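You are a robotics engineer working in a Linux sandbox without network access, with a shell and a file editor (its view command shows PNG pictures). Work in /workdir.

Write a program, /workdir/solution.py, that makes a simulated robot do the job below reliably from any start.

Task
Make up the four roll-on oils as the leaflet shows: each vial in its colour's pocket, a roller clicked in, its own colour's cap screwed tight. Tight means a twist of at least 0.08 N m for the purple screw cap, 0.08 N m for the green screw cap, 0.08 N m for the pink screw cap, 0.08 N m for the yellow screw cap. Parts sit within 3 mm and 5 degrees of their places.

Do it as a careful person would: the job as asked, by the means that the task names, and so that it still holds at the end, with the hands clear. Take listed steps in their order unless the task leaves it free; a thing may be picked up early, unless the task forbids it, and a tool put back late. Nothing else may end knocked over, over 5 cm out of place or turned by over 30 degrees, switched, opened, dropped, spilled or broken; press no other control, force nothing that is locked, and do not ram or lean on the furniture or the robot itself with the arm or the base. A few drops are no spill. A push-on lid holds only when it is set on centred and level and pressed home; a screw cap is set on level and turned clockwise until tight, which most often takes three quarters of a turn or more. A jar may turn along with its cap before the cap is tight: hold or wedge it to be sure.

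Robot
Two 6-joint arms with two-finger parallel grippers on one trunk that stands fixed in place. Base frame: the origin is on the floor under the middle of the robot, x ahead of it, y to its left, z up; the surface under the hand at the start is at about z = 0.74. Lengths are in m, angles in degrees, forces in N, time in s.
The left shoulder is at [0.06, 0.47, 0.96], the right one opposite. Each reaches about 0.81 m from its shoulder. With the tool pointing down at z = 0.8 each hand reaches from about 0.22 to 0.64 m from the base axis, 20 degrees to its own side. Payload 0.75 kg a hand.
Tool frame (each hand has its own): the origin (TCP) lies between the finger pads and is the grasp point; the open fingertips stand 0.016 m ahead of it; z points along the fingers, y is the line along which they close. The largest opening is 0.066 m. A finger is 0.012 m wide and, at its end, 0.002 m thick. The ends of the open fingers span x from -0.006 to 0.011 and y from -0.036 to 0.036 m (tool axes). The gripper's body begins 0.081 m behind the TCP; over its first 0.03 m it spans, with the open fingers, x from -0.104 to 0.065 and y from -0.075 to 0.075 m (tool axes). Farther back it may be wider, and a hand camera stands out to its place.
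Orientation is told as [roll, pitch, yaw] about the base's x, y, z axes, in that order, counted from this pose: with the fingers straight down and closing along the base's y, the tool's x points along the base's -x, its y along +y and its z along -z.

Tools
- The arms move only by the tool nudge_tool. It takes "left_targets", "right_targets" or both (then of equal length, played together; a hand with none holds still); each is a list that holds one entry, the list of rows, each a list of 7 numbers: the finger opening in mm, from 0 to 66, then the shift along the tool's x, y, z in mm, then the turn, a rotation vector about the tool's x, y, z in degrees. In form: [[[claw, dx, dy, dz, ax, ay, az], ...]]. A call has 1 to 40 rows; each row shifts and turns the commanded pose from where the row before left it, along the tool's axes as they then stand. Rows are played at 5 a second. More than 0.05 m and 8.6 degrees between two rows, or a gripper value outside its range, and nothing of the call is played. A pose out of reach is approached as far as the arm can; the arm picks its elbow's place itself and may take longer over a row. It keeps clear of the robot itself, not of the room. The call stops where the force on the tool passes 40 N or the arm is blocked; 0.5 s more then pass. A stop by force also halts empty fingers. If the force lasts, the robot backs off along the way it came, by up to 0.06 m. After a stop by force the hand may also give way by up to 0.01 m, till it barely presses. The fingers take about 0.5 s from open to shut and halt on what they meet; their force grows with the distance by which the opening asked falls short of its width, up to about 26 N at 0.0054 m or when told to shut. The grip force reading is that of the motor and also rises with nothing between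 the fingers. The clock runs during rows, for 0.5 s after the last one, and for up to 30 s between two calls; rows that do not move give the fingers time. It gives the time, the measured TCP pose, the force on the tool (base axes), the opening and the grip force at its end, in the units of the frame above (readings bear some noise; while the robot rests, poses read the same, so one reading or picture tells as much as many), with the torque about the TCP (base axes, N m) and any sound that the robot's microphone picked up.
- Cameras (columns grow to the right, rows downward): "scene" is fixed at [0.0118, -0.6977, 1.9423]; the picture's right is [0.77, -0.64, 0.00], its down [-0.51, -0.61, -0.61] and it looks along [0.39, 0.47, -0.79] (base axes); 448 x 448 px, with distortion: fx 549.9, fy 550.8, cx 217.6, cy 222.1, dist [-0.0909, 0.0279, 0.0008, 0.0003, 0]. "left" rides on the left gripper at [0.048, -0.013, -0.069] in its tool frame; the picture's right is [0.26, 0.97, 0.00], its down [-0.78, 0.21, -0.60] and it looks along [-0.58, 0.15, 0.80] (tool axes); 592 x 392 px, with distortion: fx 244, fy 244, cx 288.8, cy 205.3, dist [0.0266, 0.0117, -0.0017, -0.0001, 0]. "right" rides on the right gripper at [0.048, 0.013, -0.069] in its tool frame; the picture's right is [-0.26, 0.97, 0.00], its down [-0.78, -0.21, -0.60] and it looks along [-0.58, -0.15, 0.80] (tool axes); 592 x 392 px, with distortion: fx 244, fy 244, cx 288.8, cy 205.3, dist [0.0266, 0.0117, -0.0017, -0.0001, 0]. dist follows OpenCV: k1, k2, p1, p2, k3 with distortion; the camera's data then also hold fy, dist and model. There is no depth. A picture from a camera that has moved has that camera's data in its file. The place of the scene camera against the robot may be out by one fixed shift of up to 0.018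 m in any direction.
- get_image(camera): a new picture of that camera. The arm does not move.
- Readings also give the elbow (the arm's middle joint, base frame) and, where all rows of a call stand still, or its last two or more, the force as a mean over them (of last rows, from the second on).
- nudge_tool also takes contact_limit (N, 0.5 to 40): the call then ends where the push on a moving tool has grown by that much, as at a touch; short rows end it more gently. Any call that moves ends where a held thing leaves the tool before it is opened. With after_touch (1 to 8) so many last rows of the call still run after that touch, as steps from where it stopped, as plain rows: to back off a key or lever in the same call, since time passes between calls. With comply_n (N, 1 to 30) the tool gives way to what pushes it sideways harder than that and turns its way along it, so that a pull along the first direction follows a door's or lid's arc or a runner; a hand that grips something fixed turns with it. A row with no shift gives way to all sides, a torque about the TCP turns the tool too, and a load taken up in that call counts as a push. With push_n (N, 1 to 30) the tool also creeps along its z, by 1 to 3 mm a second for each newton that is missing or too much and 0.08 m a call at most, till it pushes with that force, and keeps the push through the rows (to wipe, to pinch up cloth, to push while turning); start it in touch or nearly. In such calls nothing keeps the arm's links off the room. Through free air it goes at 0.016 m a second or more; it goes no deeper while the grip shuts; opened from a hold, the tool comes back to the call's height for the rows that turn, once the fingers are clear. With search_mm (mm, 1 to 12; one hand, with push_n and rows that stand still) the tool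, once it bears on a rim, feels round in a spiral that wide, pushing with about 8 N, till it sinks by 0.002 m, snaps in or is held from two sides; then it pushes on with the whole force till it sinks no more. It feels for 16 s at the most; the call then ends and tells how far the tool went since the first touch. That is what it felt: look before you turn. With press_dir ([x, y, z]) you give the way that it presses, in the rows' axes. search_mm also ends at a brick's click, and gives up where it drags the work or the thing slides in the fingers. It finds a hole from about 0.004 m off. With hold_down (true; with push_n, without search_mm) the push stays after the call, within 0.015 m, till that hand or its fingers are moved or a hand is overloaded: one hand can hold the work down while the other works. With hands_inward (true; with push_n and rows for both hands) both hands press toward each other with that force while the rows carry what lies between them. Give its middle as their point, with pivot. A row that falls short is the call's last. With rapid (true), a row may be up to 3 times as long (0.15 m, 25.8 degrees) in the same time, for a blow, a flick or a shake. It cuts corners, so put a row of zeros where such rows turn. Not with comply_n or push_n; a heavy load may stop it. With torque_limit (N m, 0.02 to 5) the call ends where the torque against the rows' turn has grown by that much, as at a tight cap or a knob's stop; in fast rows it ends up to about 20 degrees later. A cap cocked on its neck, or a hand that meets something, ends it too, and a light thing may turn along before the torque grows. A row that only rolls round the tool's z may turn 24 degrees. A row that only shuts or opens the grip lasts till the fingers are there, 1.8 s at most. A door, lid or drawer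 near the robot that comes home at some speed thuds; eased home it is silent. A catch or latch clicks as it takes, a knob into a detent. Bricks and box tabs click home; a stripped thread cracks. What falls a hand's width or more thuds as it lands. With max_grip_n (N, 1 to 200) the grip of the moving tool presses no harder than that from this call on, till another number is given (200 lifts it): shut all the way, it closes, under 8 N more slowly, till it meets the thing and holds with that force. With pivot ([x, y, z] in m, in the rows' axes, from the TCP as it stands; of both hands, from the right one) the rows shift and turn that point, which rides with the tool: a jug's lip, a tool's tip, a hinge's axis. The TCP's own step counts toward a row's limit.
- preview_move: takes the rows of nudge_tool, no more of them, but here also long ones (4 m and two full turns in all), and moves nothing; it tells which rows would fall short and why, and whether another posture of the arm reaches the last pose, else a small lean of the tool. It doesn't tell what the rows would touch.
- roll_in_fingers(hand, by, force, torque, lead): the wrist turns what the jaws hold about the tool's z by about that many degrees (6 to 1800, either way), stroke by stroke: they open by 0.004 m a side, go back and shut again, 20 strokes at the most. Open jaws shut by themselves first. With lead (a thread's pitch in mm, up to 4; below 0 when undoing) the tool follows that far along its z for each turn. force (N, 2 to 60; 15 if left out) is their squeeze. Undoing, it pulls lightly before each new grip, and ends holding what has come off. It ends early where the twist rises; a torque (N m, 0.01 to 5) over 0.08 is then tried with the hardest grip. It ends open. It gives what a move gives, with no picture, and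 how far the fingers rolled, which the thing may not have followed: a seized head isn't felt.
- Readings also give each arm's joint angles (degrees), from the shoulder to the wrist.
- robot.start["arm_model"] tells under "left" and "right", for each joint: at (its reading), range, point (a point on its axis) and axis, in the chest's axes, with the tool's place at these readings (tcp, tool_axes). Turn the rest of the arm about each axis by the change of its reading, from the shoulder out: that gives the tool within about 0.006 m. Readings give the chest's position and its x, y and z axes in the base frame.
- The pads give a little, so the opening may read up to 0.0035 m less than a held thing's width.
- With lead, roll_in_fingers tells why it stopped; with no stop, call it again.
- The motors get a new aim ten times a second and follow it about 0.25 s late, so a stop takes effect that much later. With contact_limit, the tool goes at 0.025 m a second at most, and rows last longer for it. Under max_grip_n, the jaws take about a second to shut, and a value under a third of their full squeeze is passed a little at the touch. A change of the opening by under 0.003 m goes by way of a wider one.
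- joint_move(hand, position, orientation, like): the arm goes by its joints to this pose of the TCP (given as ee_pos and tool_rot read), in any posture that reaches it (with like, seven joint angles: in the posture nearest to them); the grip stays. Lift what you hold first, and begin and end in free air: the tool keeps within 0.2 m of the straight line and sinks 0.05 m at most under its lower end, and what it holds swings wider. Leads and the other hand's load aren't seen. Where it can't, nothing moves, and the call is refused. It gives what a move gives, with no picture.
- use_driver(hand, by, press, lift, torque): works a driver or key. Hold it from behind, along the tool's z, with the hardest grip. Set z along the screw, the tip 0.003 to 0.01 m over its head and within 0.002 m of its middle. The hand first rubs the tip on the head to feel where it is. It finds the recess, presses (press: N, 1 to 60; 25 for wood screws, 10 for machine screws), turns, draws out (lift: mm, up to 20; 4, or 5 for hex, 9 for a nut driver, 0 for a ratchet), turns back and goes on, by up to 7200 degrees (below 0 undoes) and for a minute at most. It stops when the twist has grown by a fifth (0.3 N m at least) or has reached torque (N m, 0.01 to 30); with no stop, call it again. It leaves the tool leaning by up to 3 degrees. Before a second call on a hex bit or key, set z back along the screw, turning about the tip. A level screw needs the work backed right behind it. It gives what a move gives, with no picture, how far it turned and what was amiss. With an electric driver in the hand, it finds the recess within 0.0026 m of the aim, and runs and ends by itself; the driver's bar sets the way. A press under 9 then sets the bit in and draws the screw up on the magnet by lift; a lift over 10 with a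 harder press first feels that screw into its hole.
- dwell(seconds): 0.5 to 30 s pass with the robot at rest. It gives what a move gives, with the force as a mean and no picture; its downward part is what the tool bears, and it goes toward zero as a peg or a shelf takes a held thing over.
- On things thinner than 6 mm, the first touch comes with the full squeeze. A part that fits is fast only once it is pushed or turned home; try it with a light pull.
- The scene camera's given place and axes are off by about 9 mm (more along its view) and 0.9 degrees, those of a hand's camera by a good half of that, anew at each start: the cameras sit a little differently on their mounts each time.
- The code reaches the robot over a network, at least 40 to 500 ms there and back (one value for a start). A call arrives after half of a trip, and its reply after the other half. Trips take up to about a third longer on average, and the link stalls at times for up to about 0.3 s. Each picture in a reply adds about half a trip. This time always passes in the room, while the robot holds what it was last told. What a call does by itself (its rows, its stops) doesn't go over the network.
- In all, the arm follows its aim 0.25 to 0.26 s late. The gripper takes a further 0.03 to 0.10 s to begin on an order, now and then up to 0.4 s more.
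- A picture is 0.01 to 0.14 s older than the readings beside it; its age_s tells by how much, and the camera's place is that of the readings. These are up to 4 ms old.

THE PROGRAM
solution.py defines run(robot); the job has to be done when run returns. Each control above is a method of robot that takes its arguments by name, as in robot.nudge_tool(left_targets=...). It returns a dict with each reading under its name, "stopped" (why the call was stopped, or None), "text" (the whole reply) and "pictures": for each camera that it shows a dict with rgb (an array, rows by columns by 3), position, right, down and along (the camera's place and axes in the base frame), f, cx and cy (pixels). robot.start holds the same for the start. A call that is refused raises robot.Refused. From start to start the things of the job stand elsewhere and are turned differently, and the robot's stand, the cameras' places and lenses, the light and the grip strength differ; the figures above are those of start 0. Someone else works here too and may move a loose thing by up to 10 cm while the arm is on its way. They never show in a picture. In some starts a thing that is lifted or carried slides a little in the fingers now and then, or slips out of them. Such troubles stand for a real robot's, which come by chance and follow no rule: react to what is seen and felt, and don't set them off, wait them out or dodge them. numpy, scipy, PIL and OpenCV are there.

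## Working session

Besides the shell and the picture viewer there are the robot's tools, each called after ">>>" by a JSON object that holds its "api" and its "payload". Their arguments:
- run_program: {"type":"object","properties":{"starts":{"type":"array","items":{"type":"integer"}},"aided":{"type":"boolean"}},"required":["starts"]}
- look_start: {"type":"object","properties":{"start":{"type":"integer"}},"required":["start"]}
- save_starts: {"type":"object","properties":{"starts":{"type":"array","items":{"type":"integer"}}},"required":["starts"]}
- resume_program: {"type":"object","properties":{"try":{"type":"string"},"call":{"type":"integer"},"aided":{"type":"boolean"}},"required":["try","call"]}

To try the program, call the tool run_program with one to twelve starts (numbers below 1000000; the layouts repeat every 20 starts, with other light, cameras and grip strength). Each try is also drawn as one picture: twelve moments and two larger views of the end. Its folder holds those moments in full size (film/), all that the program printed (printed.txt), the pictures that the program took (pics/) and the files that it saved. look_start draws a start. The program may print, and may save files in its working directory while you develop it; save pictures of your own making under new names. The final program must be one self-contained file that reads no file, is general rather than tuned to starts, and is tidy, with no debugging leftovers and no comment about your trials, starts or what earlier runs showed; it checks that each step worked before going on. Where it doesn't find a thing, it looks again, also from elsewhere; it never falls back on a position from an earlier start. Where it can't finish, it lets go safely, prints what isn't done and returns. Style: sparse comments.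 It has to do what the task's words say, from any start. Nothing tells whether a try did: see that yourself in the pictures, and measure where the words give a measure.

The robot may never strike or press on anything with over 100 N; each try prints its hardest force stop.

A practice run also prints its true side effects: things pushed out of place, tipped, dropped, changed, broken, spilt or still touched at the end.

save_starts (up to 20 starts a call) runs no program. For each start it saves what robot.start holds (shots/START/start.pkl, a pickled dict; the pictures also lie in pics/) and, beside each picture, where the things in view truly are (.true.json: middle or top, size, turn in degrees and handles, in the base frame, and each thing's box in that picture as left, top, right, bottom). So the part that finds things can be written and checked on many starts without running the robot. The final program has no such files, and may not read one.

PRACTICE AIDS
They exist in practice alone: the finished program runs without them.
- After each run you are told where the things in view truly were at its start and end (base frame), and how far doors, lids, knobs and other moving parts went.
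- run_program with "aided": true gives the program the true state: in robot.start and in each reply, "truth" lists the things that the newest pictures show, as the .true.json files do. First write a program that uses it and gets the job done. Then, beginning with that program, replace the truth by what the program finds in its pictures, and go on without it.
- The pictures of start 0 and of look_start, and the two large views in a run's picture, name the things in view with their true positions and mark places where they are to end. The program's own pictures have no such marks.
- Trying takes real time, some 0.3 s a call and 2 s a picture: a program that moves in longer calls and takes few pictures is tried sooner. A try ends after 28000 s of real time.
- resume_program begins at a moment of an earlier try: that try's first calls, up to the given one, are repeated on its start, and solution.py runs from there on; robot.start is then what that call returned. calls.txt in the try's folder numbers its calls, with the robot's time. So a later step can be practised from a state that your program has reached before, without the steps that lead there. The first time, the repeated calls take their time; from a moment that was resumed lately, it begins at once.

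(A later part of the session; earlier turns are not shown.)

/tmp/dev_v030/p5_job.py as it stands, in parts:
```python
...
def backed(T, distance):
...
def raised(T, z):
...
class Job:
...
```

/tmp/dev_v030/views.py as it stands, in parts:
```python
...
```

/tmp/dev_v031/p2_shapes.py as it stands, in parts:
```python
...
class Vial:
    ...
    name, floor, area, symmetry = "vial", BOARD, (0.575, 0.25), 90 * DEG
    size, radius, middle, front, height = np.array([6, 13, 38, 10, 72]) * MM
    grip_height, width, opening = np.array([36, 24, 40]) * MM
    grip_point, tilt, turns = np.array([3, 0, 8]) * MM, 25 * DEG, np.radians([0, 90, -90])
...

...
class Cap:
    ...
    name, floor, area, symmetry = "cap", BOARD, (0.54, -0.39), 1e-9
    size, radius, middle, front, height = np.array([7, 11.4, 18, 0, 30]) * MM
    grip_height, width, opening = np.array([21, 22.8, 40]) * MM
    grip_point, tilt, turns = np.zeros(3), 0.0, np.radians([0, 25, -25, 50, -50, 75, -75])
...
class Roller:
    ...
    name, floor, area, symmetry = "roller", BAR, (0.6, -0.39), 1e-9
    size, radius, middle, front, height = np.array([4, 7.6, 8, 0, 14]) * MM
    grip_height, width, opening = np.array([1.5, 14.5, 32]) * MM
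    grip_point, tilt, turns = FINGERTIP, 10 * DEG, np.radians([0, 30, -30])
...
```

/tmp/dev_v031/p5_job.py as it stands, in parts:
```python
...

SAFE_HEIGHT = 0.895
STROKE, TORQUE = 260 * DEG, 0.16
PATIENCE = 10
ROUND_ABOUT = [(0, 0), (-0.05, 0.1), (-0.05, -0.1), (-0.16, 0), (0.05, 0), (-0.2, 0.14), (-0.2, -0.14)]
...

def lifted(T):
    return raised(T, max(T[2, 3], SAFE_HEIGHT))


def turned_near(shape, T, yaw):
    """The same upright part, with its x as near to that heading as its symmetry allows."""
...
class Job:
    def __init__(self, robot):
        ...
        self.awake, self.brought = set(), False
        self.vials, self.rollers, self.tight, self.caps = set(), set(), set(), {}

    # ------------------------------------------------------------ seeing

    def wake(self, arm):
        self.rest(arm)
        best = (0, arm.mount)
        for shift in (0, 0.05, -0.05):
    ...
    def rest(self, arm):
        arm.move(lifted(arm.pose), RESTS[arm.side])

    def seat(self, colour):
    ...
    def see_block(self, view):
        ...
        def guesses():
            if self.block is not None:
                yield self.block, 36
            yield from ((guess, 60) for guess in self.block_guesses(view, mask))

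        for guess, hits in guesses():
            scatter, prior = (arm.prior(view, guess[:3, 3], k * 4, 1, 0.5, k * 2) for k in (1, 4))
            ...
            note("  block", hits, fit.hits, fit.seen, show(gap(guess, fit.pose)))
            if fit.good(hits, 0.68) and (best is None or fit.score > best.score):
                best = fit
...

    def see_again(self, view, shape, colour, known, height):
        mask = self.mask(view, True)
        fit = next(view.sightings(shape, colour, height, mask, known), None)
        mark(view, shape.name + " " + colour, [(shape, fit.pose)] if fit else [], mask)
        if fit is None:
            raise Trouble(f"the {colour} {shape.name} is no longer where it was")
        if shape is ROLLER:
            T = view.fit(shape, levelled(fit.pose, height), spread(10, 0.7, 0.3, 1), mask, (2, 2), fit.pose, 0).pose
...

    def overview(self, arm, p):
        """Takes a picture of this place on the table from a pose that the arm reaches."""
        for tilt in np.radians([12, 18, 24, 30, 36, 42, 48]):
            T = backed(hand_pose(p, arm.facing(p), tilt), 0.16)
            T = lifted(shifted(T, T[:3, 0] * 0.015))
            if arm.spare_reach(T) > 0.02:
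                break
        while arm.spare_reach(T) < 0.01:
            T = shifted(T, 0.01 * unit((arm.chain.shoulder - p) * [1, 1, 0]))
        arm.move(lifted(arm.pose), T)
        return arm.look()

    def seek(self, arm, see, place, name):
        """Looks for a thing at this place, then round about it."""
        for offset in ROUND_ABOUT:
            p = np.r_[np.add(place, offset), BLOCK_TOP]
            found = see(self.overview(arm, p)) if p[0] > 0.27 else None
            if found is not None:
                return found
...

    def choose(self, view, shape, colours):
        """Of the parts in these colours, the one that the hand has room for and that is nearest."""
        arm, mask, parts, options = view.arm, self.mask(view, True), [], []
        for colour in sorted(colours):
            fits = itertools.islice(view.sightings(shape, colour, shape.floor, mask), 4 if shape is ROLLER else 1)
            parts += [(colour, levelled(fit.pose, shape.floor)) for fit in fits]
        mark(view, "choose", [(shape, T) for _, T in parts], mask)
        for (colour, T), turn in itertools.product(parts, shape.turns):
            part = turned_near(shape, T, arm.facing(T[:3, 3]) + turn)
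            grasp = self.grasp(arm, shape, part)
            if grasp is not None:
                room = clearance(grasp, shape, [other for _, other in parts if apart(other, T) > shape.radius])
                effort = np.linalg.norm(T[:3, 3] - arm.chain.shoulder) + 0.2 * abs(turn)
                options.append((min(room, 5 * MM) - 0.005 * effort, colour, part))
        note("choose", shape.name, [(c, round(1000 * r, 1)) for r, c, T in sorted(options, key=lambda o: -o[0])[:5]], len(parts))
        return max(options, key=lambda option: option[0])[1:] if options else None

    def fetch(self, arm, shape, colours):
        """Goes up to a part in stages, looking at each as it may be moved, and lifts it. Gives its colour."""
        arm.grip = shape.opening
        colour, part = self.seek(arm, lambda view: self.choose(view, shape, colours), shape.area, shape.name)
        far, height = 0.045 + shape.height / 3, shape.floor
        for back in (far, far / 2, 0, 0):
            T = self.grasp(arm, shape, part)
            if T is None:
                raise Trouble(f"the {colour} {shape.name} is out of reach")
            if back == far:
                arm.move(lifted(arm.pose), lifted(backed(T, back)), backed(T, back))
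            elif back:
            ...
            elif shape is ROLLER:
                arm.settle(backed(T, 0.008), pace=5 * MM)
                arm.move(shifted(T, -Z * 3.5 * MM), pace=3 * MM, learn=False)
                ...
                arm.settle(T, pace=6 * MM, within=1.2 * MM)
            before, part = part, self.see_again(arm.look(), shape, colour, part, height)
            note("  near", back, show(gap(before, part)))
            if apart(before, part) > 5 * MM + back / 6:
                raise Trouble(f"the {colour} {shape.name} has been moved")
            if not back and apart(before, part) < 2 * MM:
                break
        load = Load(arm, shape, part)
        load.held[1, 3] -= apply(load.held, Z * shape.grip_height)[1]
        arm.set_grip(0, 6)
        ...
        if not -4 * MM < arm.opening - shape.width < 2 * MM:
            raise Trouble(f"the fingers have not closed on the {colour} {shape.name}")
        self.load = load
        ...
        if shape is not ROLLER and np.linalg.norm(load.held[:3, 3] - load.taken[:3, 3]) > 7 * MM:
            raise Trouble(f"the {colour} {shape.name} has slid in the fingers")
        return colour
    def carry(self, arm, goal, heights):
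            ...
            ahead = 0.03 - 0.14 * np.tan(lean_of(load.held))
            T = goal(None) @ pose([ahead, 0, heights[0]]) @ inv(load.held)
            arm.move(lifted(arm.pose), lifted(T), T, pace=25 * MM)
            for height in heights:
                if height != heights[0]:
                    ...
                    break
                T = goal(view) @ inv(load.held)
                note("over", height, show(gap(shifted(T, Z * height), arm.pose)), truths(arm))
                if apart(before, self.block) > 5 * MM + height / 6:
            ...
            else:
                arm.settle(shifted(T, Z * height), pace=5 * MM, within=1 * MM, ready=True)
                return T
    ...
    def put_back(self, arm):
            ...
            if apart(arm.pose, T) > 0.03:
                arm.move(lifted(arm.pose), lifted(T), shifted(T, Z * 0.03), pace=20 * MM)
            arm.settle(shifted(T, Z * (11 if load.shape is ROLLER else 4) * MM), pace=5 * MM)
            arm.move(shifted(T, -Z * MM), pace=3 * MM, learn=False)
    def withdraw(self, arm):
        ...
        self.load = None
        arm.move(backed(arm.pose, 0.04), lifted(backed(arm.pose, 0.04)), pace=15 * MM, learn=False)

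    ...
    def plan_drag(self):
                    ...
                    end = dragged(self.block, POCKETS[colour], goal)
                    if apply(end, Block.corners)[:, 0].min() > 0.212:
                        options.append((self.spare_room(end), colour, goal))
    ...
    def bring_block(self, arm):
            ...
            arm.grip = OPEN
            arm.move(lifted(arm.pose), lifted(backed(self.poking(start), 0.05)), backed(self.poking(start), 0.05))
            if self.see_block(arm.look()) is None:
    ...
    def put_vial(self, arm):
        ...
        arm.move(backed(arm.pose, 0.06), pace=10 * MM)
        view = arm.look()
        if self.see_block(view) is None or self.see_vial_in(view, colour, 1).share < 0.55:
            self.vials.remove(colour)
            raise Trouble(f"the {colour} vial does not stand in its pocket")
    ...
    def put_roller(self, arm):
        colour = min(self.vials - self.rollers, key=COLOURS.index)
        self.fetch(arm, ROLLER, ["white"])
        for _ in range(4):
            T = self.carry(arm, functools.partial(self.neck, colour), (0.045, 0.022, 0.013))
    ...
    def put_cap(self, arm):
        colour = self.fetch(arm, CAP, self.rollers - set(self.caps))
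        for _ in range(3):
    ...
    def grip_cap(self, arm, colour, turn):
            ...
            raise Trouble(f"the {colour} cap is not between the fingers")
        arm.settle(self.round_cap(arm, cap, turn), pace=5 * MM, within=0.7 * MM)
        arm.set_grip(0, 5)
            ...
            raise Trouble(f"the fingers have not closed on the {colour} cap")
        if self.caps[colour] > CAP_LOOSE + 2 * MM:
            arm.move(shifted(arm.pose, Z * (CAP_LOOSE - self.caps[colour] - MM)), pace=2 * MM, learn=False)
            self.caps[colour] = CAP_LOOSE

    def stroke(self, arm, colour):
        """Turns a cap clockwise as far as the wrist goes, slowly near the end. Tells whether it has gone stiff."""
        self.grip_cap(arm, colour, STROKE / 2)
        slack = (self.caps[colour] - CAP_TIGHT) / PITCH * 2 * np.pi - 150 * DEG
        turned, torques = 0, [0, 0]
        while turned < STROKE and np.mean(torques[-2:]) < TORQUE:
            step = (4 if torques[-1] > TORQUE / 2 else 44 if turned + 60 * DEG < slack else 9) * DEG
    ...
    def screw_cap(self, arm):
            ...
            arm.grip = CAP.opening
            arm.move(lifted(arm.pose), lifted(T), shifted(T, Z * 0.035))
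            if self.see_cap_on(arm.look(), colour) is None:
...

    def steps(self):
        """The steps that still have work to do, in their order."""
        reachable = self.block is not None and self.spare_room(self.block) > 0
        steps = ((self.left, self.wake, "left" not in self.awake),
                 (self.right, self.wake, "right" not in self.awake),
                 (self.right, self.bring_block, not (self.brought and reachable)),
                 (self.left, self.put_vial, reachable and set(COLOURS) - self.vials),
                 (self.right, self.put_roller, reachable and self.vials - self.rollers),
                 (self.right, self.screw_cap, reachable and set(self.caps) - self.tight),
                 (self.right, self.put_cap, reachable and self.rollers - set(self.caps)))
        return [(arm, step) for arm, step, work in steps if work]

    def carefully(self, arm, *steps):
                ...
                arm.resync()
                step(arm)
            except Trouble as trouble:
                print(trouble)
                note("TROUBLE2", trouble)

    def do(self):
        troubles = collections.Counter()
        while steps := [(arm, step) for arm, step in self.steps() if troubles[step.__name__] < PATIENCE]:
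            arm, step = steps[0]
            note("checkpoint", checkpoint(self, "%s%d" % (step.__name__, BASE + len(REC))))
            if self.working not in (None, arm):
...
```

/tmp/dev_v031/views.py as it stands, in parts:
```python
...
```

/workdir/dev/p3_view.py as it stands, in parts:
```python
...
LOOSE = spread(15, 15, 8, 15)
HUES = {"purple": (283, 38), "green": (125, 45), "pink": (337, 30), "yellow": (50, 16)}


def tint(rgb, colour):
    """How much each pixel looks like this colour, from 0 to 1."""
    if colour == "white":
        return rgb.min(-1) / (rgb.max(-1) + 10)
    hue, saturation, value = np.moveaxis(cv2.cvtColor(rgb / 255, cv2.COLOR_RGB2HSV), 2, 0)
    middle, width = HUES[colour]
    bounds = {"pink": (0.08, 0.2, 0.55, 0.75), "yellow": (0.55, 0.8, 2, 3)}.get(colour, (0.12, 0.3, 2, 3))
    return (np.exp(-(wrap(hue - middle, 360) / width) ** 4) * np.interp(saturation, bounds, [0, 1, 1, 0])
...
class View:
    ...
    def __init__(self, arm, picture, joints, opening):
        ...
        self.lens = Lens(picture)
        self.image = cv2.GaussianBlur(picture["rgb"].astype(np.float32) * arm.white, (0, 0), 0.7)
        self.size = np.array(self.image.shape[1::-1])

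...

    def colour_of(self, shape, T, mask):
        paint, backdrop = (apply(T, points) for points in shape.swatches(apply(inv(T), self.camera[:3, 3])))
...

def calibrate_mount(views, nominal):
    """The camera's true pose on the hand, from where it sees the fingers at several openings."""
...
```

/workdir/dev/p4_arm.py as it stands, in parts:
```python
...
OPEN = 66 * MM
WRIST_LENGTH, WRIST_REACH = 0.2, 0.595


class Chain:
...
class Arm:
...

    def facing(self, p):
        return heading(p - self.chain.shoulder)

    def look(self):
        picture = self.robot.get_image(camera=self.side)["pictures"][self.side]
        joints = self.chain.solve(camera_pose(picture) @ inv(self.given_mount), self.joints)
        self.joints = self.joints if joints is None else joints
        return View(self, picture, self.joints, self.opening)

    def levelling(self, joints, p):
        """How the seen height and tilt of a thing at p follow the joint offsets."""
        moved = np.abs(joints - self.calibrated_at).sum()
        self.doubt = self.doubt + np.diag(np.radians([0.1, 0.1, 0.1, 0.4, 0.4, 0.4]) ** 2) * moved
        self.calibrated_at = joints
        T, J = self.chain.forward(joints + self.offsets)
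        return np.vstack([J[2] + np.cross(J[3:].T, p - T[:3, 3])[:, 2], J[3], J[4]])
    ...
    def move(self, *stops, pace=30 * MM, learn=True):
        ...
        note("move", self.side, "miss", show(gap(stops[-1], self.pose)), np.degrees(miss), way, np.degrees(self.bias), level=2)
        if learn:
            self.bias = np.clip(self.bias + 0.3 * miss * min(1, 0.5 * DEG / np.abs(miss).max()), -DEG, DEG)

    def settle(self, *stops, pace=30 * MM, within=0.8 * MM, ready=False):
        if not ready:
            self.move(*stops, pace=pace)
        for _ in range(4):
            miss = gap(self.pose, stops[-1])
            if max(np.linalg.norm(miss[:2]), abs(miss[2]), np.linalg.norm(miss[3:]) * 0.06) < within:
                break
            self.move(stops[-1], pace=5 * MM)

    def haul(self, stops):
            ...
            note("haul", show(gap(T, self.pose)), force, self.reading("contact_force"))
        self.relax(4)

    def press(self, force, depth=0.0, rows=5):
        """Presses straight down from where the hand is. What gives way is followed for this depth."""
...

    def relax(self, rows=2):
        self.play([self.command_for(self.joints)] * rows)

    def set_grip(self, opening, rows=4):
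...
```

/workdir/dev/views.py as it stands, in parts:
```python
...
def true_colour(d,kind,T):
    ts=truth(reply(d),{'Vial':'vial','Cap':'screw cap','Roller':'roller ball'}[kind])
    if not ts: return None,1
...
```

```bash
cd /workdir/dev; python3 - <<'EOF'
import re
s=open('p3_view.py').read()
s=s.replace('''        self.image = cv2.GaussianBlur(picture["rgb"].astype(np.float32) * arm.white, (0, 0), 0.7)
''','''        balanced = np.minimum(picture["rgb"].astype(np.float32) * arm.white, 255 * arm.white.min())
        self.image = cv2.GaussianBlur(balanced, (0, 0), 0.7)
''')
s=s.replace('''    if colour == "white":
        return rgb.min(-1) / (rgb.max(-1) + 10)
''','''    if colour == "white":
        return rgb.min(-1) / (rgb.max(-1) + 10)
    if colour == "dark":
        return 1 - rgb[..., 1] / 255
''')
open('p3_view.py','w').write(s)
EOF
cat > h3.py <<'EOF'
from views import *
import sys,collections,time
rows=[]; found=collections.Counter()
for d in V:
    if d['title']!='choose' or d['run']=='032_start52' and d['i']>230 and d['side']=='left': continue
    v=view(d); j=job_for(d,v); mask=j.mask(v,True)
    kinds=['Vial'] if d['side']=='left' else ['Cap','Roller']
    for kind in kinds:
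        shape=SH[kind]; height=shape.floor
        if kind=='Roller' and len(d['rollers'])==4 and len(d['caps'])>1: continue
        ts=[t for t in truth(reply(d),{'Vial':'vial','Cap':'screw cap','Roller':'roller ball'}[kind]) if abs(t['centre'][1]+.07)>.18]
        got=collections.defaultdict(list)
        for colour in (['white'] if kind=='Roller' else [*COLOURS,'dark']):
            for rank,p in enumerate(v.spots(colour,height+shape.middle,shape.radius,mask,8 if colour in('white','dark') else 4)):
                p=p+unit((p-v.camera[:3,3])*[1,1,0])*shape.front; p=np.r_[p[:2],height]
                free=1+0.2*shape.symmetry/DEG; scatter,prior=v.arm.prior(v,p,3,1,.5,free/4),v.arm.prior(v,p,12,3,.5,free)
                best=None
                for yaw in np.arange(0,shape.symmetry,31*DEG):
                    fit=v.search(shape,upright(p,yaw),scatter,prior,mask,3,above=0)
                    if best is None or fit.score>best.score: best=fit
                    if fit.good(28,.85): break
                e=[np.linalg.norm(np.array(t['centre'])[:2]-best.pose[:2,3]) for t in ts]+[1]
                k=int(np.argmin(e)); ok=e[k]<.02
                m=shape.edges(apply(inv(best.pose),v.camera[:3,3])); 
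                if ok and best.good(28,.72): got[k].append(colour)
                rows.append((kind,ok,best.hits,best.share,d['run'],d['i'],colour,rank,best.pose[:3,3]))
        for k,t in enumerate(ts):
            found[kind,'all']+=1; found[kind,'any']+=bool(got[k]); found[kind,'dark']+='dark' in got[k]; found[kind,'tint']+=any(c!='dark' for c in got[k])
            if not got[k]: print('missed',d['run'],d['i'],t['name'],t['centre'])
print(found); pickle.dump(rows,open('/workdir/my/h3.pkl','wb'))
for kind in SH:
    for ok in (0,1):
        x=np.array([r[2:4] for r in rows if r[0]==kind and r[1]==ok and r[2]>=28]); print(kind,ok,len(x),np.percentile(x[:,1],[0,5,25,50,95,99,100]) if len(x) else '')
for r in rows:
    if not r[1] and r[2]>=28 and r[3]>.7: print(r)
EOF
time python3 h3.py
```

```text
missed 031_start41 164 purple screw cap [0.519, -0.407, 0.763]
missed 031_start41 164 pink screw cap [0.509, -0.458, 0.763]
missed 031_start41 190 purple screw cap [0.519, -0.407, 0.763]
missed 031_start41 190 pink screw cap [0.509, -0.458, 0.763]
missed 031_start41 216 purple screw cap [0.519, -0.407, 0.763]
missed 031_start41 216 green screw cap [0.539, -0.305, 0.763]
missed 031_start41 216 pink screw cap [0.509, -0.458, 0.763]
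missed 031_start41 243 purple screw cap [0.519, -0.407, 0.763]
missed 031_start41 243 green screw cap [0.539, -0.305, 0.763]
missed 031_start41 243 pink screw cap [0.509, -0.458, 0.763]
missed 032_start49 234 yellow screw cap [0.523, -0.371, 0.763]
missed 032_start51 47 lavender oil vial [0.613, 0.199, 0.784]
missed 032_start51 73 lavender oil vial [0.613, 0.199, 0.784]
missed 032_start51 102 lavender oil vial [0.613, 0.199, 0.784]
missed 032_start51 104 lavender oil vial [0.613, 0.199, 0.784]
missed 032_start51 104 lemon oil vial [0.533, 0.204, 0.784]
missed 032_start51 133 lavender oil vial [0.613, 0.199, 0.784]
missed 032_start51 135 lavender oil vial [0.613, 0.199, 0.784]
missed 032_start51 137 lavender oil vial [0.613, 0.199, 0.784]
missed 032_start51 201 lavender oil vial [0.613, 0.199, 0.784]
missed 032_start51 203 lavender oil vial [0.613, 0.199, 0.784]
missed 032_start51 240 green screw cap [0.512, -0.316, 0.763]
missed 032_start51 240 yellow screw cap [0.519, -0.368, 0.763]
missed 032_start51 269 green screw cap [0.512, -0.316, 0.763]
missed 032_start51 269 yellow screw cap [0.519, -0.368, 0.763]
missed 032_start51 298 green screw cap [0.512, -0.316, 0.763]
missed 032_start51 298 yellow screw cap [0.519, -0.368, 0.763]
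missed 032_start51 328 green screw cap [0.512, -0.317, 0.763]
missed 032_start51 328 yellow screw cap [0.52, -0.368, 0.763]
missed 032_start52 45 lemon oil vial [0.545, 0.196, 0.784]
missed 032_start52 101 lemon oil vial [0.545, 0.196, 0.784]
missed 032_start52 126 lemon oil vial [0.545, 0.196, 0.784]
missed 032_start52 275 green screw cap [0.544, -0.311, 0.763]
missed 032_start52 305 green screw cap [0.544, -0.311, 0.763]
missed 032_start52 332 roller ball [0.624, -0.315, 0.764]
missed 032_start52 413 roller ball [0.624, -0.315, 0.764]
missed 032_start54 42 mint oil vial [0.541, 0.298, 0.784]
missed 032_start54 69 mint oil vial [0.541, 0.298, 0.784]
missed 032_start54 95 mint oil vial [0.541, 0.298, 0.784]
missed 032_start54 122 mint oil vial [0.541, 0.298, 0.784]
missed 032_start54 154 green screw cap [0.536, -0.322, 0.763]
missed 032_start56 238 green screw cap [0.537, -0.308, 0.763]
missed 032_start56 265 green screw cap [0.538, -0.308, 0.763]
missed 032_start56 265 roller ball [0.618, -0.311, 0.764]
missed 032_start56 265 roller ball [0.618, -0.361, 0.764]
missed 032_start56 293 green screw cap [0.538, -0.308, 0.763]
missed 032_start56 333 green screw cap [0.539, -0.308, 0.763]
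missed 032_start56 333 roller ball [0.619, -0.311, 0.764]
missed 032_start58 71 lavender oil vial [0.614, 0.196, 0.784]
missed 032_start58 168 lavender oil vial [0.614, 0.196, 0.784]
missed 032_start58 170 lavender oil vial [0.614, 0.196, 0.784]
missed 032_start58 206 green screw cap [0.52, -0.315, 0.763]
missed 032_start58 206 yellow screw cap [0.523, -0.367, 0.763]
missed 032_start58 234 green screw cap [0.52, -0.315, 0.763]
missed 032_start58 234 yellow screw cap [0.523, -0.367, 0.763]
missed 032_start58 262 green screw cap [0.52, -0.315, 0.763]
missed 032_start58 293 green screw cap [0.521, -0.314, 0.763]
Counter({('Cap', 'all'): 224, ('Cap', 'any'): 192, ('Cap', 'tint'): 190, ('Vial', 'all'): 106, ('Vial', 'any'): 86, ('Vial', 'tint'): 86, ('Roller', 'all'): 81, ('Roller', 'any'): 76, ('Roller', 'tint'): 76, ('Cap', 'dark'): 51, ('Vial', 'dark'): 2, ('Roller', 'dark'): 0})
Vial 0 141 [0.17 0.19 0.25 0.32 0.54 0.64 0.74]
Vial 1 269 [0.25 0.32 0.4  0.54 0.99 0.99 1.  ]
Cap 0 110 [0.32 0.33 0.34 0.36 0.61 0.7  0.73]
Cap 1 354 [0.33 0.41 0.82 0.92 1.   1.   1.  ]
Roller 0 13 [0.37 0.39 0.42 0.45 0.94 0.95 0.95]
Roller 1 76 [0.81 0.86 0.89 0.92 1.   1.   1.  ]
('Vial', np.False_, 31, 0.7380952380952381, '032_start52', 215, 'dark', 4, array([0.49, 0.18, 0.75]))
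('Roller', np.False_, 59, 0.9076923076923077, '032_start56', 265, 'white', 1, array([ 0.62, -0.34,  0.76]))
('Roller', np.False_, 63, 0.9545454545454546, '032_start56', 265, 'white', 2, array([ 0.62, -0.29,  0.76]))
('Roller', np.False_, 61, 0.9242424242424242, '032_start56', 333, 'white', 0, array([ 0.62, -0.29,  0.76]))
('Cap', np.False_, 63, 0.7325581395348837, '032_start58', 539, 'dark', 0, array([ 0.51, -0.33,  0.74]))
real	5m33.795s
user	5m29.987s
sys	0m3.261s
```

```bash
cd /workdir/dev; cat > h4.py <<'EOF'
from views import *
ims=[]
for run,i in (('032_start51',47),('032_start51',133),('032_start51',135),('032_start52',45),('032_start54',42),('032_start58',168),('032_start52',207),('032_start51',240)):
    d=[d for d in V if d['run']==run and d['i']==i][0]; v=view(d); j=job_for(d,v); mask=j.mask(v,True); shape=VIAL if d['side']=='left' else CAP
    o=np.clip(v.image[:,:,::-1],0,255).astype(np.uint8).copy()
    for colour,c in zip([*COLOURS,'dark'],[(255,0,128),(0,255,0),(200,150,255),(0,255,255),(255,255,0)]):
        for p in v.spots(colour,shape.floor+shape.middle,shape.radius,mask,4): cv2.circle(o,tuple(v.project(p).round().astype(int).tolist()),3,c,1)
    ims.append(o[:300,100:500])
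cv2.imwrite('/workdir/my/a.png',cv2.resize(np.vstack([np.hstack(ims[:4]),np.hstack(ims[4:])]),None,fx=1.3,fy=1.3))
EOF
python3 h4.py
```

```text
(no output)
```

View /workdir/my/a.png

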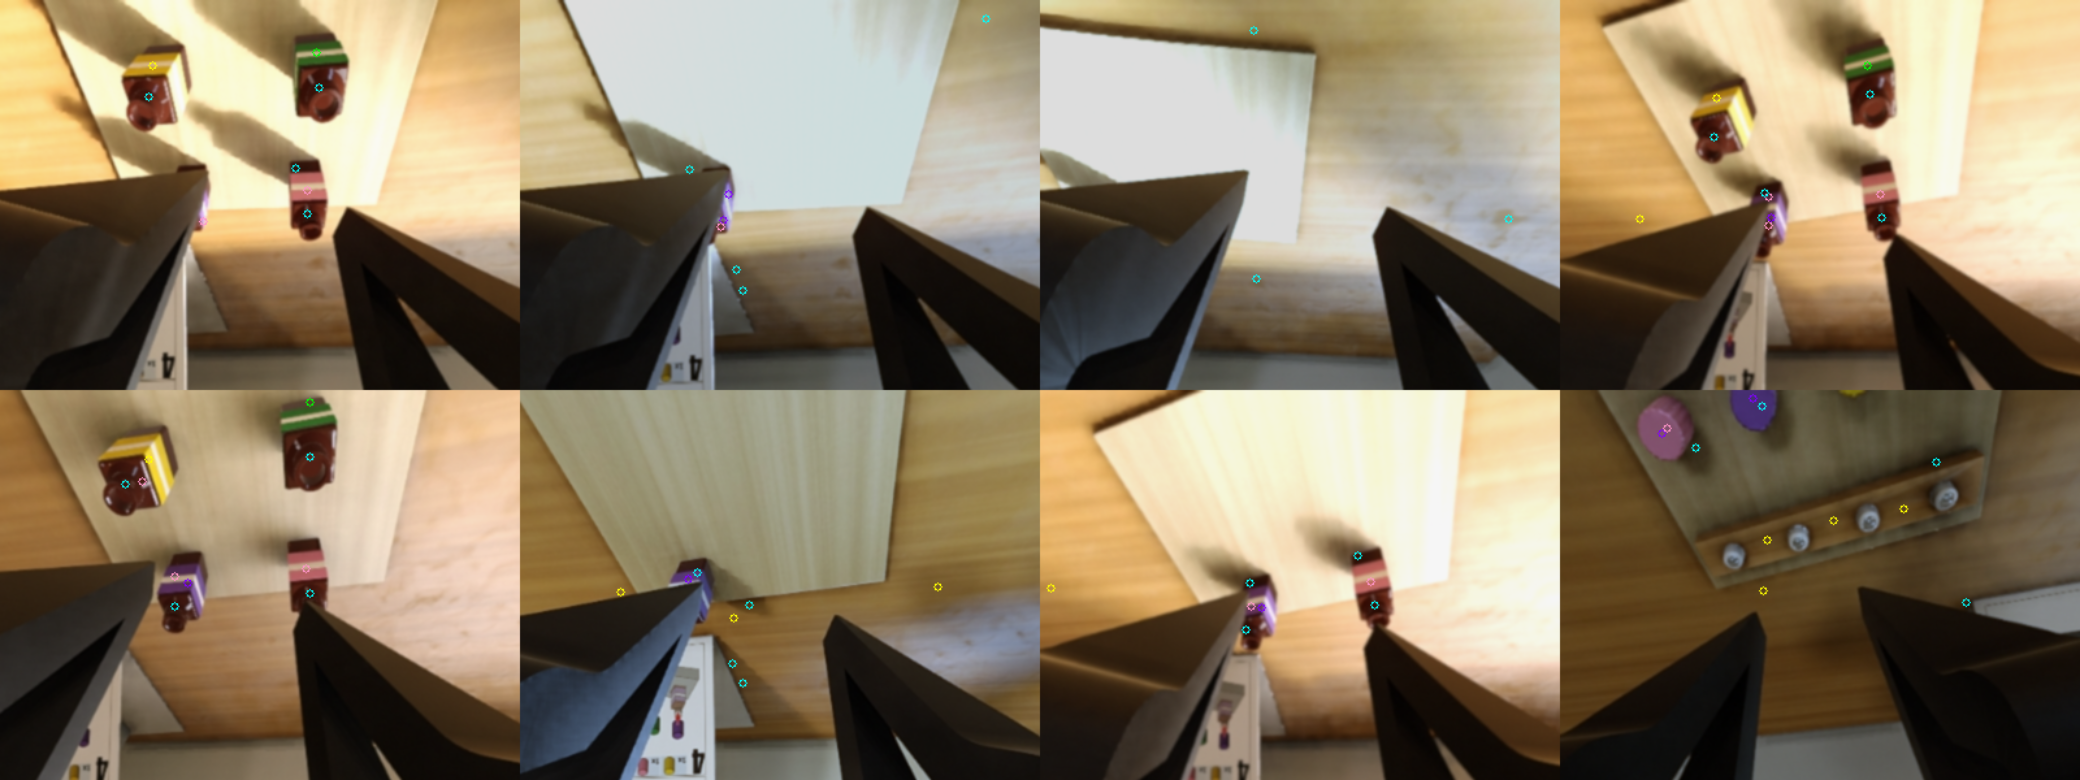

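```bash
cd /workdir/dev; python3 h2.py > /dev/null; cat > h5.py <<'EOF'
from env import *
O=pickle.load(open('/workdir/my/colours.pkl','rb'))
P=np.array([[.48,.3,.66],[.22,.55,.21],[.9,.56,.7],[.93,.81,.08]])
for k in (1.3,1.45,1.6):
  for kind in ('Vial','Cap')[k!=1.3:]:
    for ci,c in enumerate(COLOURS):
        x=[o for o in O if o[:2]==(kind,c) and o[4]!='choose']
        r=np.array([o[6]/(o[7] if kind=='Vial' else k*o[7][0]) for o in x])
        f=np.sqrt(r)[:,None]-np.sqrt(P); f=f-.5*f.mean(2,keepdims=True); D=np.linalg.norm(f,axis=2)
        own=D[:,ci]; other=np.delete(D,ci,1).min(1)
        print(k,kind,c,np.median(r,0),'own',np.percentile(own,[50,100]),'margin',np.percentile(other-own,[0,5,50]))
EOF
python3 h5.py
```

```text
1.3 Vial purple [0.48 0.3  0.66] own [0.03 0.09] margin [0.1  0.12 0.2 ]
1.3 Vial green [0.22 0.55 0.21] own [0.02 0.09] margin [0.29 0.33 0.4 ]
1.3 Vial pink [0.92 0.56 0.69] own [0.03 0.08] margin [0.17 0.18 0.2 ]
1.3 Vial yellow [0.93 0.81 0.07] own [0.03 0.08] margin [0.39 0.41 0.48]
1.3 Cap purple [0.5  0.3  0.58] own [0.07 0.11] margin [0.08 0.08 0.15]
1.3 Cap green [0.21 0.53 0.19] own [0.06 0.17] margin [0.29 0.31 0.36]
1.3 Cap pink [0.92 0.58 0.7 ] own [0.05 0.09] margin [0.1  0.14 0.19]
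1.3 Cap yellow [0.9  0.79 0.09] own [0.06 0.09] margin [0.33 0.34 0.43]
1.45 Cap purple [0.44 0.27 0.52] own [0.07 0.12] margin [0.12 0.12 0.15]
1.45 Cap green [0.19 0.47 0.17] own [0.06 0.19] margin [0.27 0.29 0.35]
1.45 Cap pink [0.83 0.52 0.63] own [0.05 0.11] margin [0.05 0.1  0.16]
1.45 Cap yellow [0.81 0.71 0.08] own [0.07 0.13] margin [0.26 0.28 0.37]
1.6 Cap purple [0.4  0.25 0.47] own [0.09 0.14] margin [0.12 0.13 0.15]
1.6 Cap green [0.17 0.43 0.16] own [0.07 0.2 ] margin [0.26 0.27 0.34]
1.6 Cap pink [0.75 0.47 0.57] own [0.07 0.14] margin [0.01 0.06 0.11]
1.6 Cap yellow [0.73 0.64 0.07] own [0.1  0.16] margin [0.21 0.22 0.31]
```

```bash
cd /workdir/dev; python3 - <<'EOF'
def edit(f,*pairs):
    s=open(f).read()
    for a,b in pairs:
        assert s.count(a)==1,(f,a,s.count(a))
        s=s.replace(a,b)
    open(f,'w').write(s)
s=open('p3_view.py').read()
a=s.index('    def colour_of('); b=s.index('def calibrate_mount')
s=s[:a]+'''    def colour_misfits(self, shape, T, mask):
        """How unlike each of the four colours a part looks."""
        paint, backdrop = (apply(T, points) for points in shape.swatches(apply(inv(T), self.camera[:3, 3])))
        rgb, light = self.median(paint, mask), self.median(backdrop, mask | self.mask([(shape, T)] * (shape is CAP)))
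        if rgb is None or light is None:
            return np.zeros(len(COLOURS))
        miss = np.sqrt(rgb / (1 + (light if shape is VIAL else light[0] / WOOD))) - np.sqrt(PAINTS)
        return np.linalg.norm(miss - 0.5 * miss.mean(1, keepdims=True), axis=1)

    def sightings(self, shape, height, mask, known=None):
        """Fits of the upright parts of this shape, beginning where one was seen before."""
        def beginnings():
            if known is not None:
                yield known[:3, 3], [heading(known[:3, 0])]
            for colour, level, depth in shape.blobs:
                for p in self.spots(colour, height + level * MM, shape.radius, mask, 8 if shape is ROLLER else 4):
                    yield p + unit((p - self.camera[:3, 3]) * [1, 1, 0]) * depth * MM, np.arange(0, shape.symmetry, 31 * DEG)

        found, free = [], 1 + 0.2 * shape.symmetry / DEG
        for p, yaws in beginnings():
            p = np.r_[p[:2], height]
            scatter, prior = self.arm.prior(self, p, 3, 1, 0.5, free / 4), self.arm.prior(self, p, 12, 3, 0.5, free)
            for guess in (upright(p, yaw) for yaw in yaws):
                if all(apart(guess, T) > 1.3 * shape.radius for T in found):
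                    fit = self.search(shape, guess, scatter, prior, mask, 3, above=0)
                    note("   part", shape.name, p * 1000, fit.hits, fit.seen, show(gap(guess, fit.pose)))
                    if fit.good(36, 0.76) and all(apart(fit.pose, T) > 1.3 * shape.radius for T in found):
                        found.append(fit.pose)
                        yield fit


'''+s[b:]
open('p3_view.py','w').write(s)
edit('p3_view.py',('''"yellow": (50, 16)}
''','''"yellow": (50, 16)}
PAINTS, WOOD = np.array([[0.48, 0.3, 0.64], [0.22, 0.55, 0.21], [0.9, 0.56, 0.7], [0.93, 0.81, 0.08]]), 0.74
'''))
edit('p2_shapes.py',
('''    size, radius, middle, front, height = np.array([6, 13, 38, 10, 72]) * MM
''','''    size, radius, height, undershoot = np.array([6, 13, 72, 1.5]) * MM
    blobs = [(colour, 38, 10) for colour in COLOURS] + [("dark", 58, 0)]
'''),
('''    size, radius, middle, front, height = np.array([7, 11.4, 18, 0, 30]) * MM
''','''    size, radius, height, undershoot = np.array([7, 11.4, 30, 0.4]) * MM
    blobs = [(colour, 18, 0) for colour in COLOURS]
'''),
('''    size, radius, middle, front, height = np.array([4, 7.6, 8, 0, 14]) * MM
''','''    size, radius, height, undershoot = np.array([4, 7.6, 14, 0.5]) * MM
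    blobs = [("white", 8, 0)]
'''))
edit('p4_arm.py',
('''WRIST_LENGTH, WRIST_REACH = 0.2, 0.595
''','''WRIST_LENGTH, WRIST_REACH = 0.2, 0.595
SAFE_HEIGHT = 0.895
'''),
('''    def facing(self, p):
        return heading(p - self.chain.shoulder)
''','''    def facing(self, p):
        return heading(p - self.chain.shoulder)

    def drawn_in(self, T, distance):
        return shifted(T, distance * unit((self.chain.shoulder - T[:3, 3]) * [1, 1, 0]))

    def within_reach(self, T):
        for _ in range(100):
            if self.spare_reach(T) < 0.01:
                T = self.drawn_in(T, 0.004)
        return T

    def lifted(self, T):
        return self.within_reach(raised(T, max(T[2, 3], SAFE_HEIGHT)))
'''),
('''        if learn:
            self.bias =''','''        if learn:
            if np.linalg.norm(gap(stops[-1], self.pose)[:3]) > 0.014:
                raise Trouble(f"the {self.side} arm has not got to where it was sent")
            self.bias ='''),
('''    def settle(self, *stops, pace=30 * MM, within=0.8 * MM, ready=False):
        if not ready:
            self.move(*stops, pace=pace)
        for _ in range(4):
            miss = gap(self.pose, stops[-1])
            if max(np.linalg.norm(miss[:2]), abs(miss[2]), np.linalg.norm(miss[3:]) * 0.06) < within:
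                break
            self.move(stops[-1], pace=5 * MM)
''','''    def travel(self, *stops, pace=30 * MM):
        """Goes over everything on the table to these poses."""
        self.move(self.lifted(self.pose), self.lifted(stops[0]), *stops, pace=pace)

    def settle(self, T, pace=5 * MM, within=0.8 * MM):
        """Moves in free air until the hand is as near to this pose as asked."""
        def error():
            miss = gap(self.pose, T)
            return max(np.linalg.norm(miss[:2]), abs(miss[2]) / 2, np.linalg.norm(miss[3:]) * 0.06)

        for attempt in range(7):
            if error() < within * max(1, attempt / 2.5):
                return
            self.move(T, pace=pace)
        if error() > 4 * MM:
            raise Trouble(f"the {self.side} arm does not settle")
'''),
('''        self.relax(4)

    def press(''','''        self.resync()

    def press('''),
('''    def relax(self, rows=2):
        self.play([self.command_for(self.joints)] * rows)
''','''    def relax(self):
        self.play([self.command_for(self.joints)] * 2)
'''))
edit('p5_job.py',
('''SAFE_HEIGHT = 0.895
''',''),
('''def lifted(T):
    return raised(T, max(T[2, 3], SAFE_HEIGHT))


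''',''),
('''        self.vials, self.rollers, self.tight, self.caps = set(), set(), set(), {}
''','''        self.vials, self.rollers, self.tight, self.caps = set(), set(), set(), {}
        self.retrying, self.chance = False, np.random.default_rng(0)

    def vary(self, size=None):
        """Nothing at first, but between -1 and 1 after a trouble, so that the next attempt differs."""
        return self.retrying * self.chance.uniform(-1, 1, size)
'''),
('''        arm.move(lifted(arm.pose), RESTS[arm.side])
''','''        arm.travel(RESTS[arm.side])
'''),
('''                yield self.block, 36
            yield from ((guess, 60) for guess in self.block_guesses(view, mask))

        for guess, hits in guesses():''','''                yield self.block, 36, 0.56
            yield from ((guess, 60, 0.68) for guess in self.block_guesses(view, mask))

        for guess, hits, share in guesses():'''),
('fit.good(hits, 0.68)','fit.good(hits, share)'),
('''    def see_again(self, view, shape, colour, known, height):
        mask = self.mask(view, True)
        fit = next(view.sightings(shape, colour, height, mask, known), None)
        mark(view, shape.name + " " + colour, [(shape, fit.pose)] if fit else [], mask)
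        if fit is None:
            raise Trouble(f"the {colour} {shape.name} is no longer where it was")
''','''    def see_again(self, view, shape, known, height):
        mask = self.mask(view, True)
        fit = next((fit for fit in view.sightings(shape, height, mask, known) if apart(fit.pose, known) < 0.02), None)
        mark(view, shape.name, [(shape, fit.pose)] if fit else [], mask)
        if fit is None:
            raise Trouble(f"the {shape.name} is no longer where it was")
'''),
('''    def overview(self, arm, p):
        """Takes a picture of this place on the table from a pose that the arm reaches."""
        for tilt in np.radians([12, 18, 24, 30, 36, 42, 48]):
            T = backed(hand_pose(p, arm.facing(p), tilt), 0.16)
            T = lifted(shifted(T, T[:3, 0] * 0.015))
            if arm.spare_reach(T) > 0.02:
                break
        while arm.spare_reach(T) < 0.01:
            T = shifted(T, 0.01 * unit((arm.chain.shoulder - p) * [1, 1, 0]))
        arm.move(lifted(arm.pose), T)
        return arm.look()

    def seek(self, arm, see, place, name):
        """Looks for a thing at this place, then round about it."""
        for offset in ROUND_ABOUT:
            p = np.r_[np.add(place, offset), BLOCK_TOP]
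            found = see(self.overview(arm, p)) if p[0] > 0.27 else None
''','''    def overview(self, arm, p, tilt):
        """Takes a picture of this place on the table from a pose that the arm reaches."""
        for tilt in np.arange(tilt, 50 * DEG, 6 * DEG):
            T = hand_pose(p, arm.facing(p), tilt) @ pose([0.015, 0, -0.16])
            if arm.spare_reach(T) > 0.02:
                break
        arm.grip = 0 if self.load else OPEN
        arm.travel(arm.lifted(T))
        return arm.look()

    def seek(self, arm, see, place, name, tilt=12 * DEG):
        """Looks for a thing at this place, then round about it."""
        for offset in ROUND_ABOUT:
            p = np.r_[np.add(place, offset) + 0.03 * self.vary(2), BLOCK_TOP]
            found = see(self.overview(arm, p, tilt)) if p[0] > 0.27 else None
'''),
('''    def choose(self, view, shape, colours):
        """Of the parts in these colours, the one that the hand has room for and that is nearest."""
        arm, mask, parts, options = view.arm, self.mask(view, True), [], []
        for colour in sorted(colours):
            fits = itertools.islice(view.sightings(shape, colour, shape.floor, mask), 4 if shape is ROLLER else 1)
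            parts += [(colour, levelled(fit.pose, shape.floor)) for fit in fits]
        mark(view, "choose", [(shape, T) for _, T in parts], mask)
        for (colour, T), turn in itertools.product(parts, shape.turns):
''','''    def choose(self, view, shape, count):
        """Of so many loose parts, the one that the hand has room for and that is nearest."""
        arm, mask, options = view.arm, self.mask(view, True), []
        parts = [levelled(fit.pose, shape.floor) for fit in itertools.islice(view.sightings(shape, shape.floor, mask), count)]
        mark(view, "choose", [(shape, T) for T in parts], mask)
        for T, turn in itertools.product(parts, shape.turns):
'''),
('''[other for _, other in parts if apart(other, T) > shape.radius])
                effort = np.linalg.norm(T[:3, 3] - arm.chain.shoulder) + 0.2 * abs(turn)
                options.append((min(room, 5 * MM) - 0.005 * effort, colour, part))
        note("choose", shape.name, [(c, round(1000 * r, 1)) for r, c, T in sorted(options, key=lambda o: -o[0])[:5]], len(parts))
        return max(options, key=lambda option: option[0])[1:] if options else None
''','''[other for other in parts if other is not T])
                effort = np.linalg.norm(T[:3, 3] - arm.chain.shoulder) + 0.2 * abs(turn) + 0.08 * self.vary()
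                options.append((min(room, 5 * MM) - 0.005 * effort, part))
        note("choose", shape.name, [round(1000 * float(r), 1) for r, T in sorted(options, key=lambda o: -o[0])[:5]], len(parts), count)
        return max(options, key=lambda option: option[0])[1] if options else None
'''),
('''        """Goes up to a part in stages, looking at each as it may be moved, and lifts it. Gives its colour."""
        arm.grip = shape.opening
        colour, part = self.seek(arm, lambda view: self.choose(view, shape, colours), shape.area, shape.name)
        far, height = 0.045 + shape.height / 3, shape.floor
''','''        """Goes up to a part in stages, looking at each as it may be moved, and lifts it. Gives its colour."""
        part = self.seek(arm, lambda view: self.choose(view, shape, len(colours)), shape.area, shape.name,
                         max(shape.tilt, 12 * DEG))
        arm.grip = shape.opening
        far, height, misfits = 0.045 + shape.height / 3, shape.floor, np.zeros(len(COLOURS))
'''),
('''raise Trouble(f"the {colour} {shape.name} is out of reach")
            if back == far:
                arm.move(lifted(arm.pose), lifted(backed(T, back)), backed(T, back))''','''raise Trouble(f"the {shape.name} is out of reach")
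            if back == far:
                arm.travel(backed(T, back))'''),
('arm.settle(backed(T, 0.008), pace=5 * MM)','arm.settle(backed(T, 0.008))'),
('''            before, part = part, self.see_again(arm.look(), shape, colour, part, height)
''','''            view = arm.look()
            before, part = part, self.see_again(view, shape, part, height)
'''),
('''raise Trouble(f"the {colour} {shape.name} has been moved")
''','''raise Trouble(f"the {shape.name} has been moved")
            if shape is not ROLLER:
                misfits += view.colour_misfits(shape, part, self.mask(view, True))
'''),
('''        load = Load(arm, shape, part)
''','''        colour = min(colours, key=lambda c: (misfits[COLOURS.index(c)], COLOURS.index(c)))
        note("colour", colour, misfits, truths(arm))
        if shape is not ROLLER and not misfits.any():
            raise Trouble(f"the colour of the {shape.name} is not to be seen")
        load = Load(arm, shape, part)
'''),
('closed on the {colour} {shape.name}','closed on the {shape.name}'),
('the {colour} {shape.name} has slid','the {shape.name} has slid'),
('''            T = goal(None) @ pose([ahead, 0, heights[0]]) @ inv(load.held)
            arm.move(lifted(arm.pose), lifted(T), T, pace=25 * MM)
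''','''            arm.travel(arm.within_reach(goal(None) @ pose([ahead, 0, heights[0]]) @ inv(load.held)), pace=25 * MM)
'''),
('''                T = goal(view) @ inv(load.held)
''','''                T = arm.drawn_in(goal(view) @ inv(load.held), load.shape.undershoot)
'''),
('arm.settle(shifted(T, Z * height), pace=5 * MM, within=1 * MM, ready=True)','arm.settle(shifted(T, Z * height), within=0.9 * MM)'),
('''arm.move(lifted(arm.pose), lifted(T), shifted(T, Z * 0.03), pace=20 * MM)
            arm.settle(shifted(T, Z * (11 if load.shape is ROLLER else 4) * MM), pace=5 * MM)''','''arm.travel(shifted(T, Z * 0.03), pace=20 * MM)
            arm.settle(shifted(T, Z * (11 if load.shape is ROLLER else 4) * MM))'''),
('arm.move(backed(arm.pose, 0.04), lifted(backed(arm.pose, 0.04)), pace=15 * MM, learn=False)','''T = arm.within_reach(backed(arm.pose, 0.04))
        arm.move(T, arm.lifted(T), pace=15 * MM, learn=False)'''),
('if apply(end, Block.corners)[:, 0].min() > 0.212:','if apply(end, Block.corners)[:, 0].min() > 0.212 and np.hypot(x, y) > 0.28:'),
('arm.move(lifted(arm.pose), lifted(backed(self.poking(start), 0.05)), backed(self.poking(start), 0.05))','arm.travel(backed(self.poking(start), 0.05))'),
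('''        colour = min(self.vials - self.rollers, key=COLOURS.index)
        self.fetch(arm, ROLLER, ["white"])
''','''        colour = self.fetch(arm, ROLLER, set(COLOURS) - self.rollers)
'''),
('colour = self.fetch(arm, CAP, self.rollers - set(self.caps))','colour = self.fetch(arm, CAP, set(COLOURS) - set(self.caps))'),
('arm.settle(self.round_cap(arm, cap, turn), pace=5 * MM, within=0.7 * MM)','arm.settle(self.round_cap(arm, cap, turn), within=0.7 * MM)'),
('''        if self.caps[colour] > CAP_LOOSE + 2 * MM:
            arm.move(shifted(arm.pose, Z * (CAP_LOOSE - self.caps[colour] - MM)), pace=2 * MM, learn=False)
            self.caps[colour] = CAP_LOOSE
''','''        arm.press(3, max(0, self.caps[colour] - CAP_LOOSE))
        self.caps[colour] = min(self.caps[colour], CAP_LOOSE)
'''),
('''        self.grip_cap(arm, colour, STROKE / 2)
''','''        wound = STROKE / 2 * (1 - 0.5 * abs(self.vary()))
        self.grip_cap(arm, colour, wound)
'''),
('while turned < STROKE and','while turned < wound + STROKE / 2 and'),
('arm.move(lifted(arm.pose), lifted(T), shifted(T, Z * 0.035))','arm.travel(shifted(T, Z * 0.035))'),
('''    def steps(self):
        """The steps that still have work to do, in their order."""
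        reachable = self.block is not None and self.spare_room(self.block) > 0
        steps = ((self.left, self.wake, "left" not in self.awake),
                 (self.right, self.wake, "right" not in self.awake),
                 (self.right, self.bring_block, not (self.brought and reachable)),
                 (self.left, self.put_vial, reachable and set(COLOURS) - self.vials),
                 (self.right, self.put_roller, reachable and self.vials - self.rollers),
                 (self.right, self.screw_cap, reachable and set(self.caps) - self.tight),
                 (self.right, self.put_cap, reachable and self.rollers - set(self.caps)))
        return [(arm, step) for arm, step, work in steps if work]
''','''    def next_step(self):
        steps = ((self.left, self.wake, "left" not in self.awake),
                 (self.right, self.wake, "right" not in self.awake),
                 (self.right, self.bring_block, len(self.tight) < 4 and not (self.brought and self.spare_room(self.block) > 0)),
                 (self.left, self.put_vial, len(self.vials) < 4),
                 (self.right, self.put_roller, len(self.rollers) < 4),
                 (self.right, self.screw_cap, len(self.tight) < len(self.caps)),
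                 (self.right, self.put_cap, len(self.caps) < 4))
        return next(((arm, step) for arm, step, work in steps if work), None)
'''),
('''        troubles = collections.Counter()
        while steps := [(arm, step) for arm, step in self.steps() if troubles[step.__name__] < PATIENCE]:
            arm, step = steps[0]
''','''        troubles = collections.Counter()
        while self.next_step() and max(troubles.values(), default=0) < PATIENCE:
            arm, step = self.next_step()
'''),
('''                step(arm)
            except Trouble as trouble:
                print(trouble)
                note("TROUBLE", ''','''                step(arm)
                self.retrying = False
            except Trouble as trouble:
                self.retrying = True
                print(trouble)
                note("TROUBLE", '''),
('PATIENCE = 10','PATIENCE = 12'))
EOF
grep -n 'lifted(\|\.middle\|\.front\|relax(' p*_*.py; python3 build.py; cat > h3.py <<'EOF'
from views import *
import sys,collections,time
found=collections.Counter(); T0=time.time()
for d in V[int(sys.argv[1])::2]:
    if d['title']!='choose' or d['run']=='032_start52' and d['i']>230 and d['side']=='left': continue
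    v=view(d); j=job_for(d,v); mask=j.mask(v,True)
    kind='Vial' if d['side']=='left' else 'Roller' if len(d['rollers'])<len(d['vials']) else 'Cap'
    shape=SH[kind]
    ts=[t for t in truth(reply(d),{'Vial':'vial','Cap':'screw cap','Roller':'roller ball'}[kind]) if abs(t['centre'][1]+.07)>.18]
    got=set()
    for fit in v.sightings(shape,shape.floor,mask):
        e=[np.linalg.norm(np.array(t['centre'])[:2]-fit.pose[:2,3]) for t in ts]+[1]; k=int(np.argmin(e))
        if e[k]<.025: got.add(k)
        else: print('FALSE',d['run'],d['i'],kind,fit.hits,fit.seen,fit.pose[:3,3])
    for k,t in enumerate(ts):
        found[kind,k in got]+=1
        if k not in got: print('missed',d['run'],d['i'],t['name'],t['centre'])
print(found,time.time()-T0)
EOF
python3 h3.py 0 > /tmp/a.txt & python3 h3.py 1 > /tmp/b.txt; wait; cat /tmp/a.txt /tmp/b.txt
```

```text
p4_arm.py:114:    def lifted(self, T):
p4_arm.py:223:        self.move(self.lifted(self.pose), self.lifted(stops[0]), *stops, pace=pace)
p4_arm.py:257:    def relax(self):
p5_job.py:202:        arm.travel(arm.lifted(T))
p5_job.py:254:                arm.relax()
p5_job.py:311:        arm.relax()
p5_job.py:329:        arm.move(T, arm.lifted(T), pace=15 * MM, learn=False)
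p5_job.py:405:            arm.relax()
1471 lines
missed 032_start51 47 lavender oil vial [0.613, 0.199, 0.784]
missed 032_start51 73 lavender oil vial [0.613, 0.199, 0.784]
missed 032_start51 102 lavender oil vial [0.613, 0.199, 0.784]
missed 032_start51 133 lavender oil vial [0.613, 0.199, 0.784]
missed 032_start51 137 lavender oil vial [0.613, 0.199, 0.784]
missed 032_start51 203 lavender oil vial [0.613, 0.199, 0.784]
missed 032_start58 168 lavender oil vial [0.614, 0.196, 0.784]
Counter({('Cap', True): 55, ('Roller', True): 39, ('Vial', True): 35, ('Vial', False): 7}) 82.28786563873291
missed 032_start51 104 lavender oil vial [0.613, 0.199, 0.784]
missed 032_start51 104 lemon oil vial [0.533, 0.204, 0.784]
missed 032_start51 135 lavender oil vial [0.613, 0.199, 0.784]
missed 032_start51 201 lavender oil vial [0.613, 0.199, 0.784]
missed 032_start52 101 lemon oil vial [0.545, 0.196, 0.784]
missed 032_start52 126 lemon oil vial [0.545, 0.196, 0.784]
missed 032_start58 71 lavender oil vial [0.614, 0.196, 0.784]
missed 032_start58 170 lavender oil vial [0.614, 0.196, 0.784]
Counter({('Vial', True): 56, ('Cap', True): 49, ('Roller', True): 38, ('Vial', False): 8}) 87.49701523780823
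```

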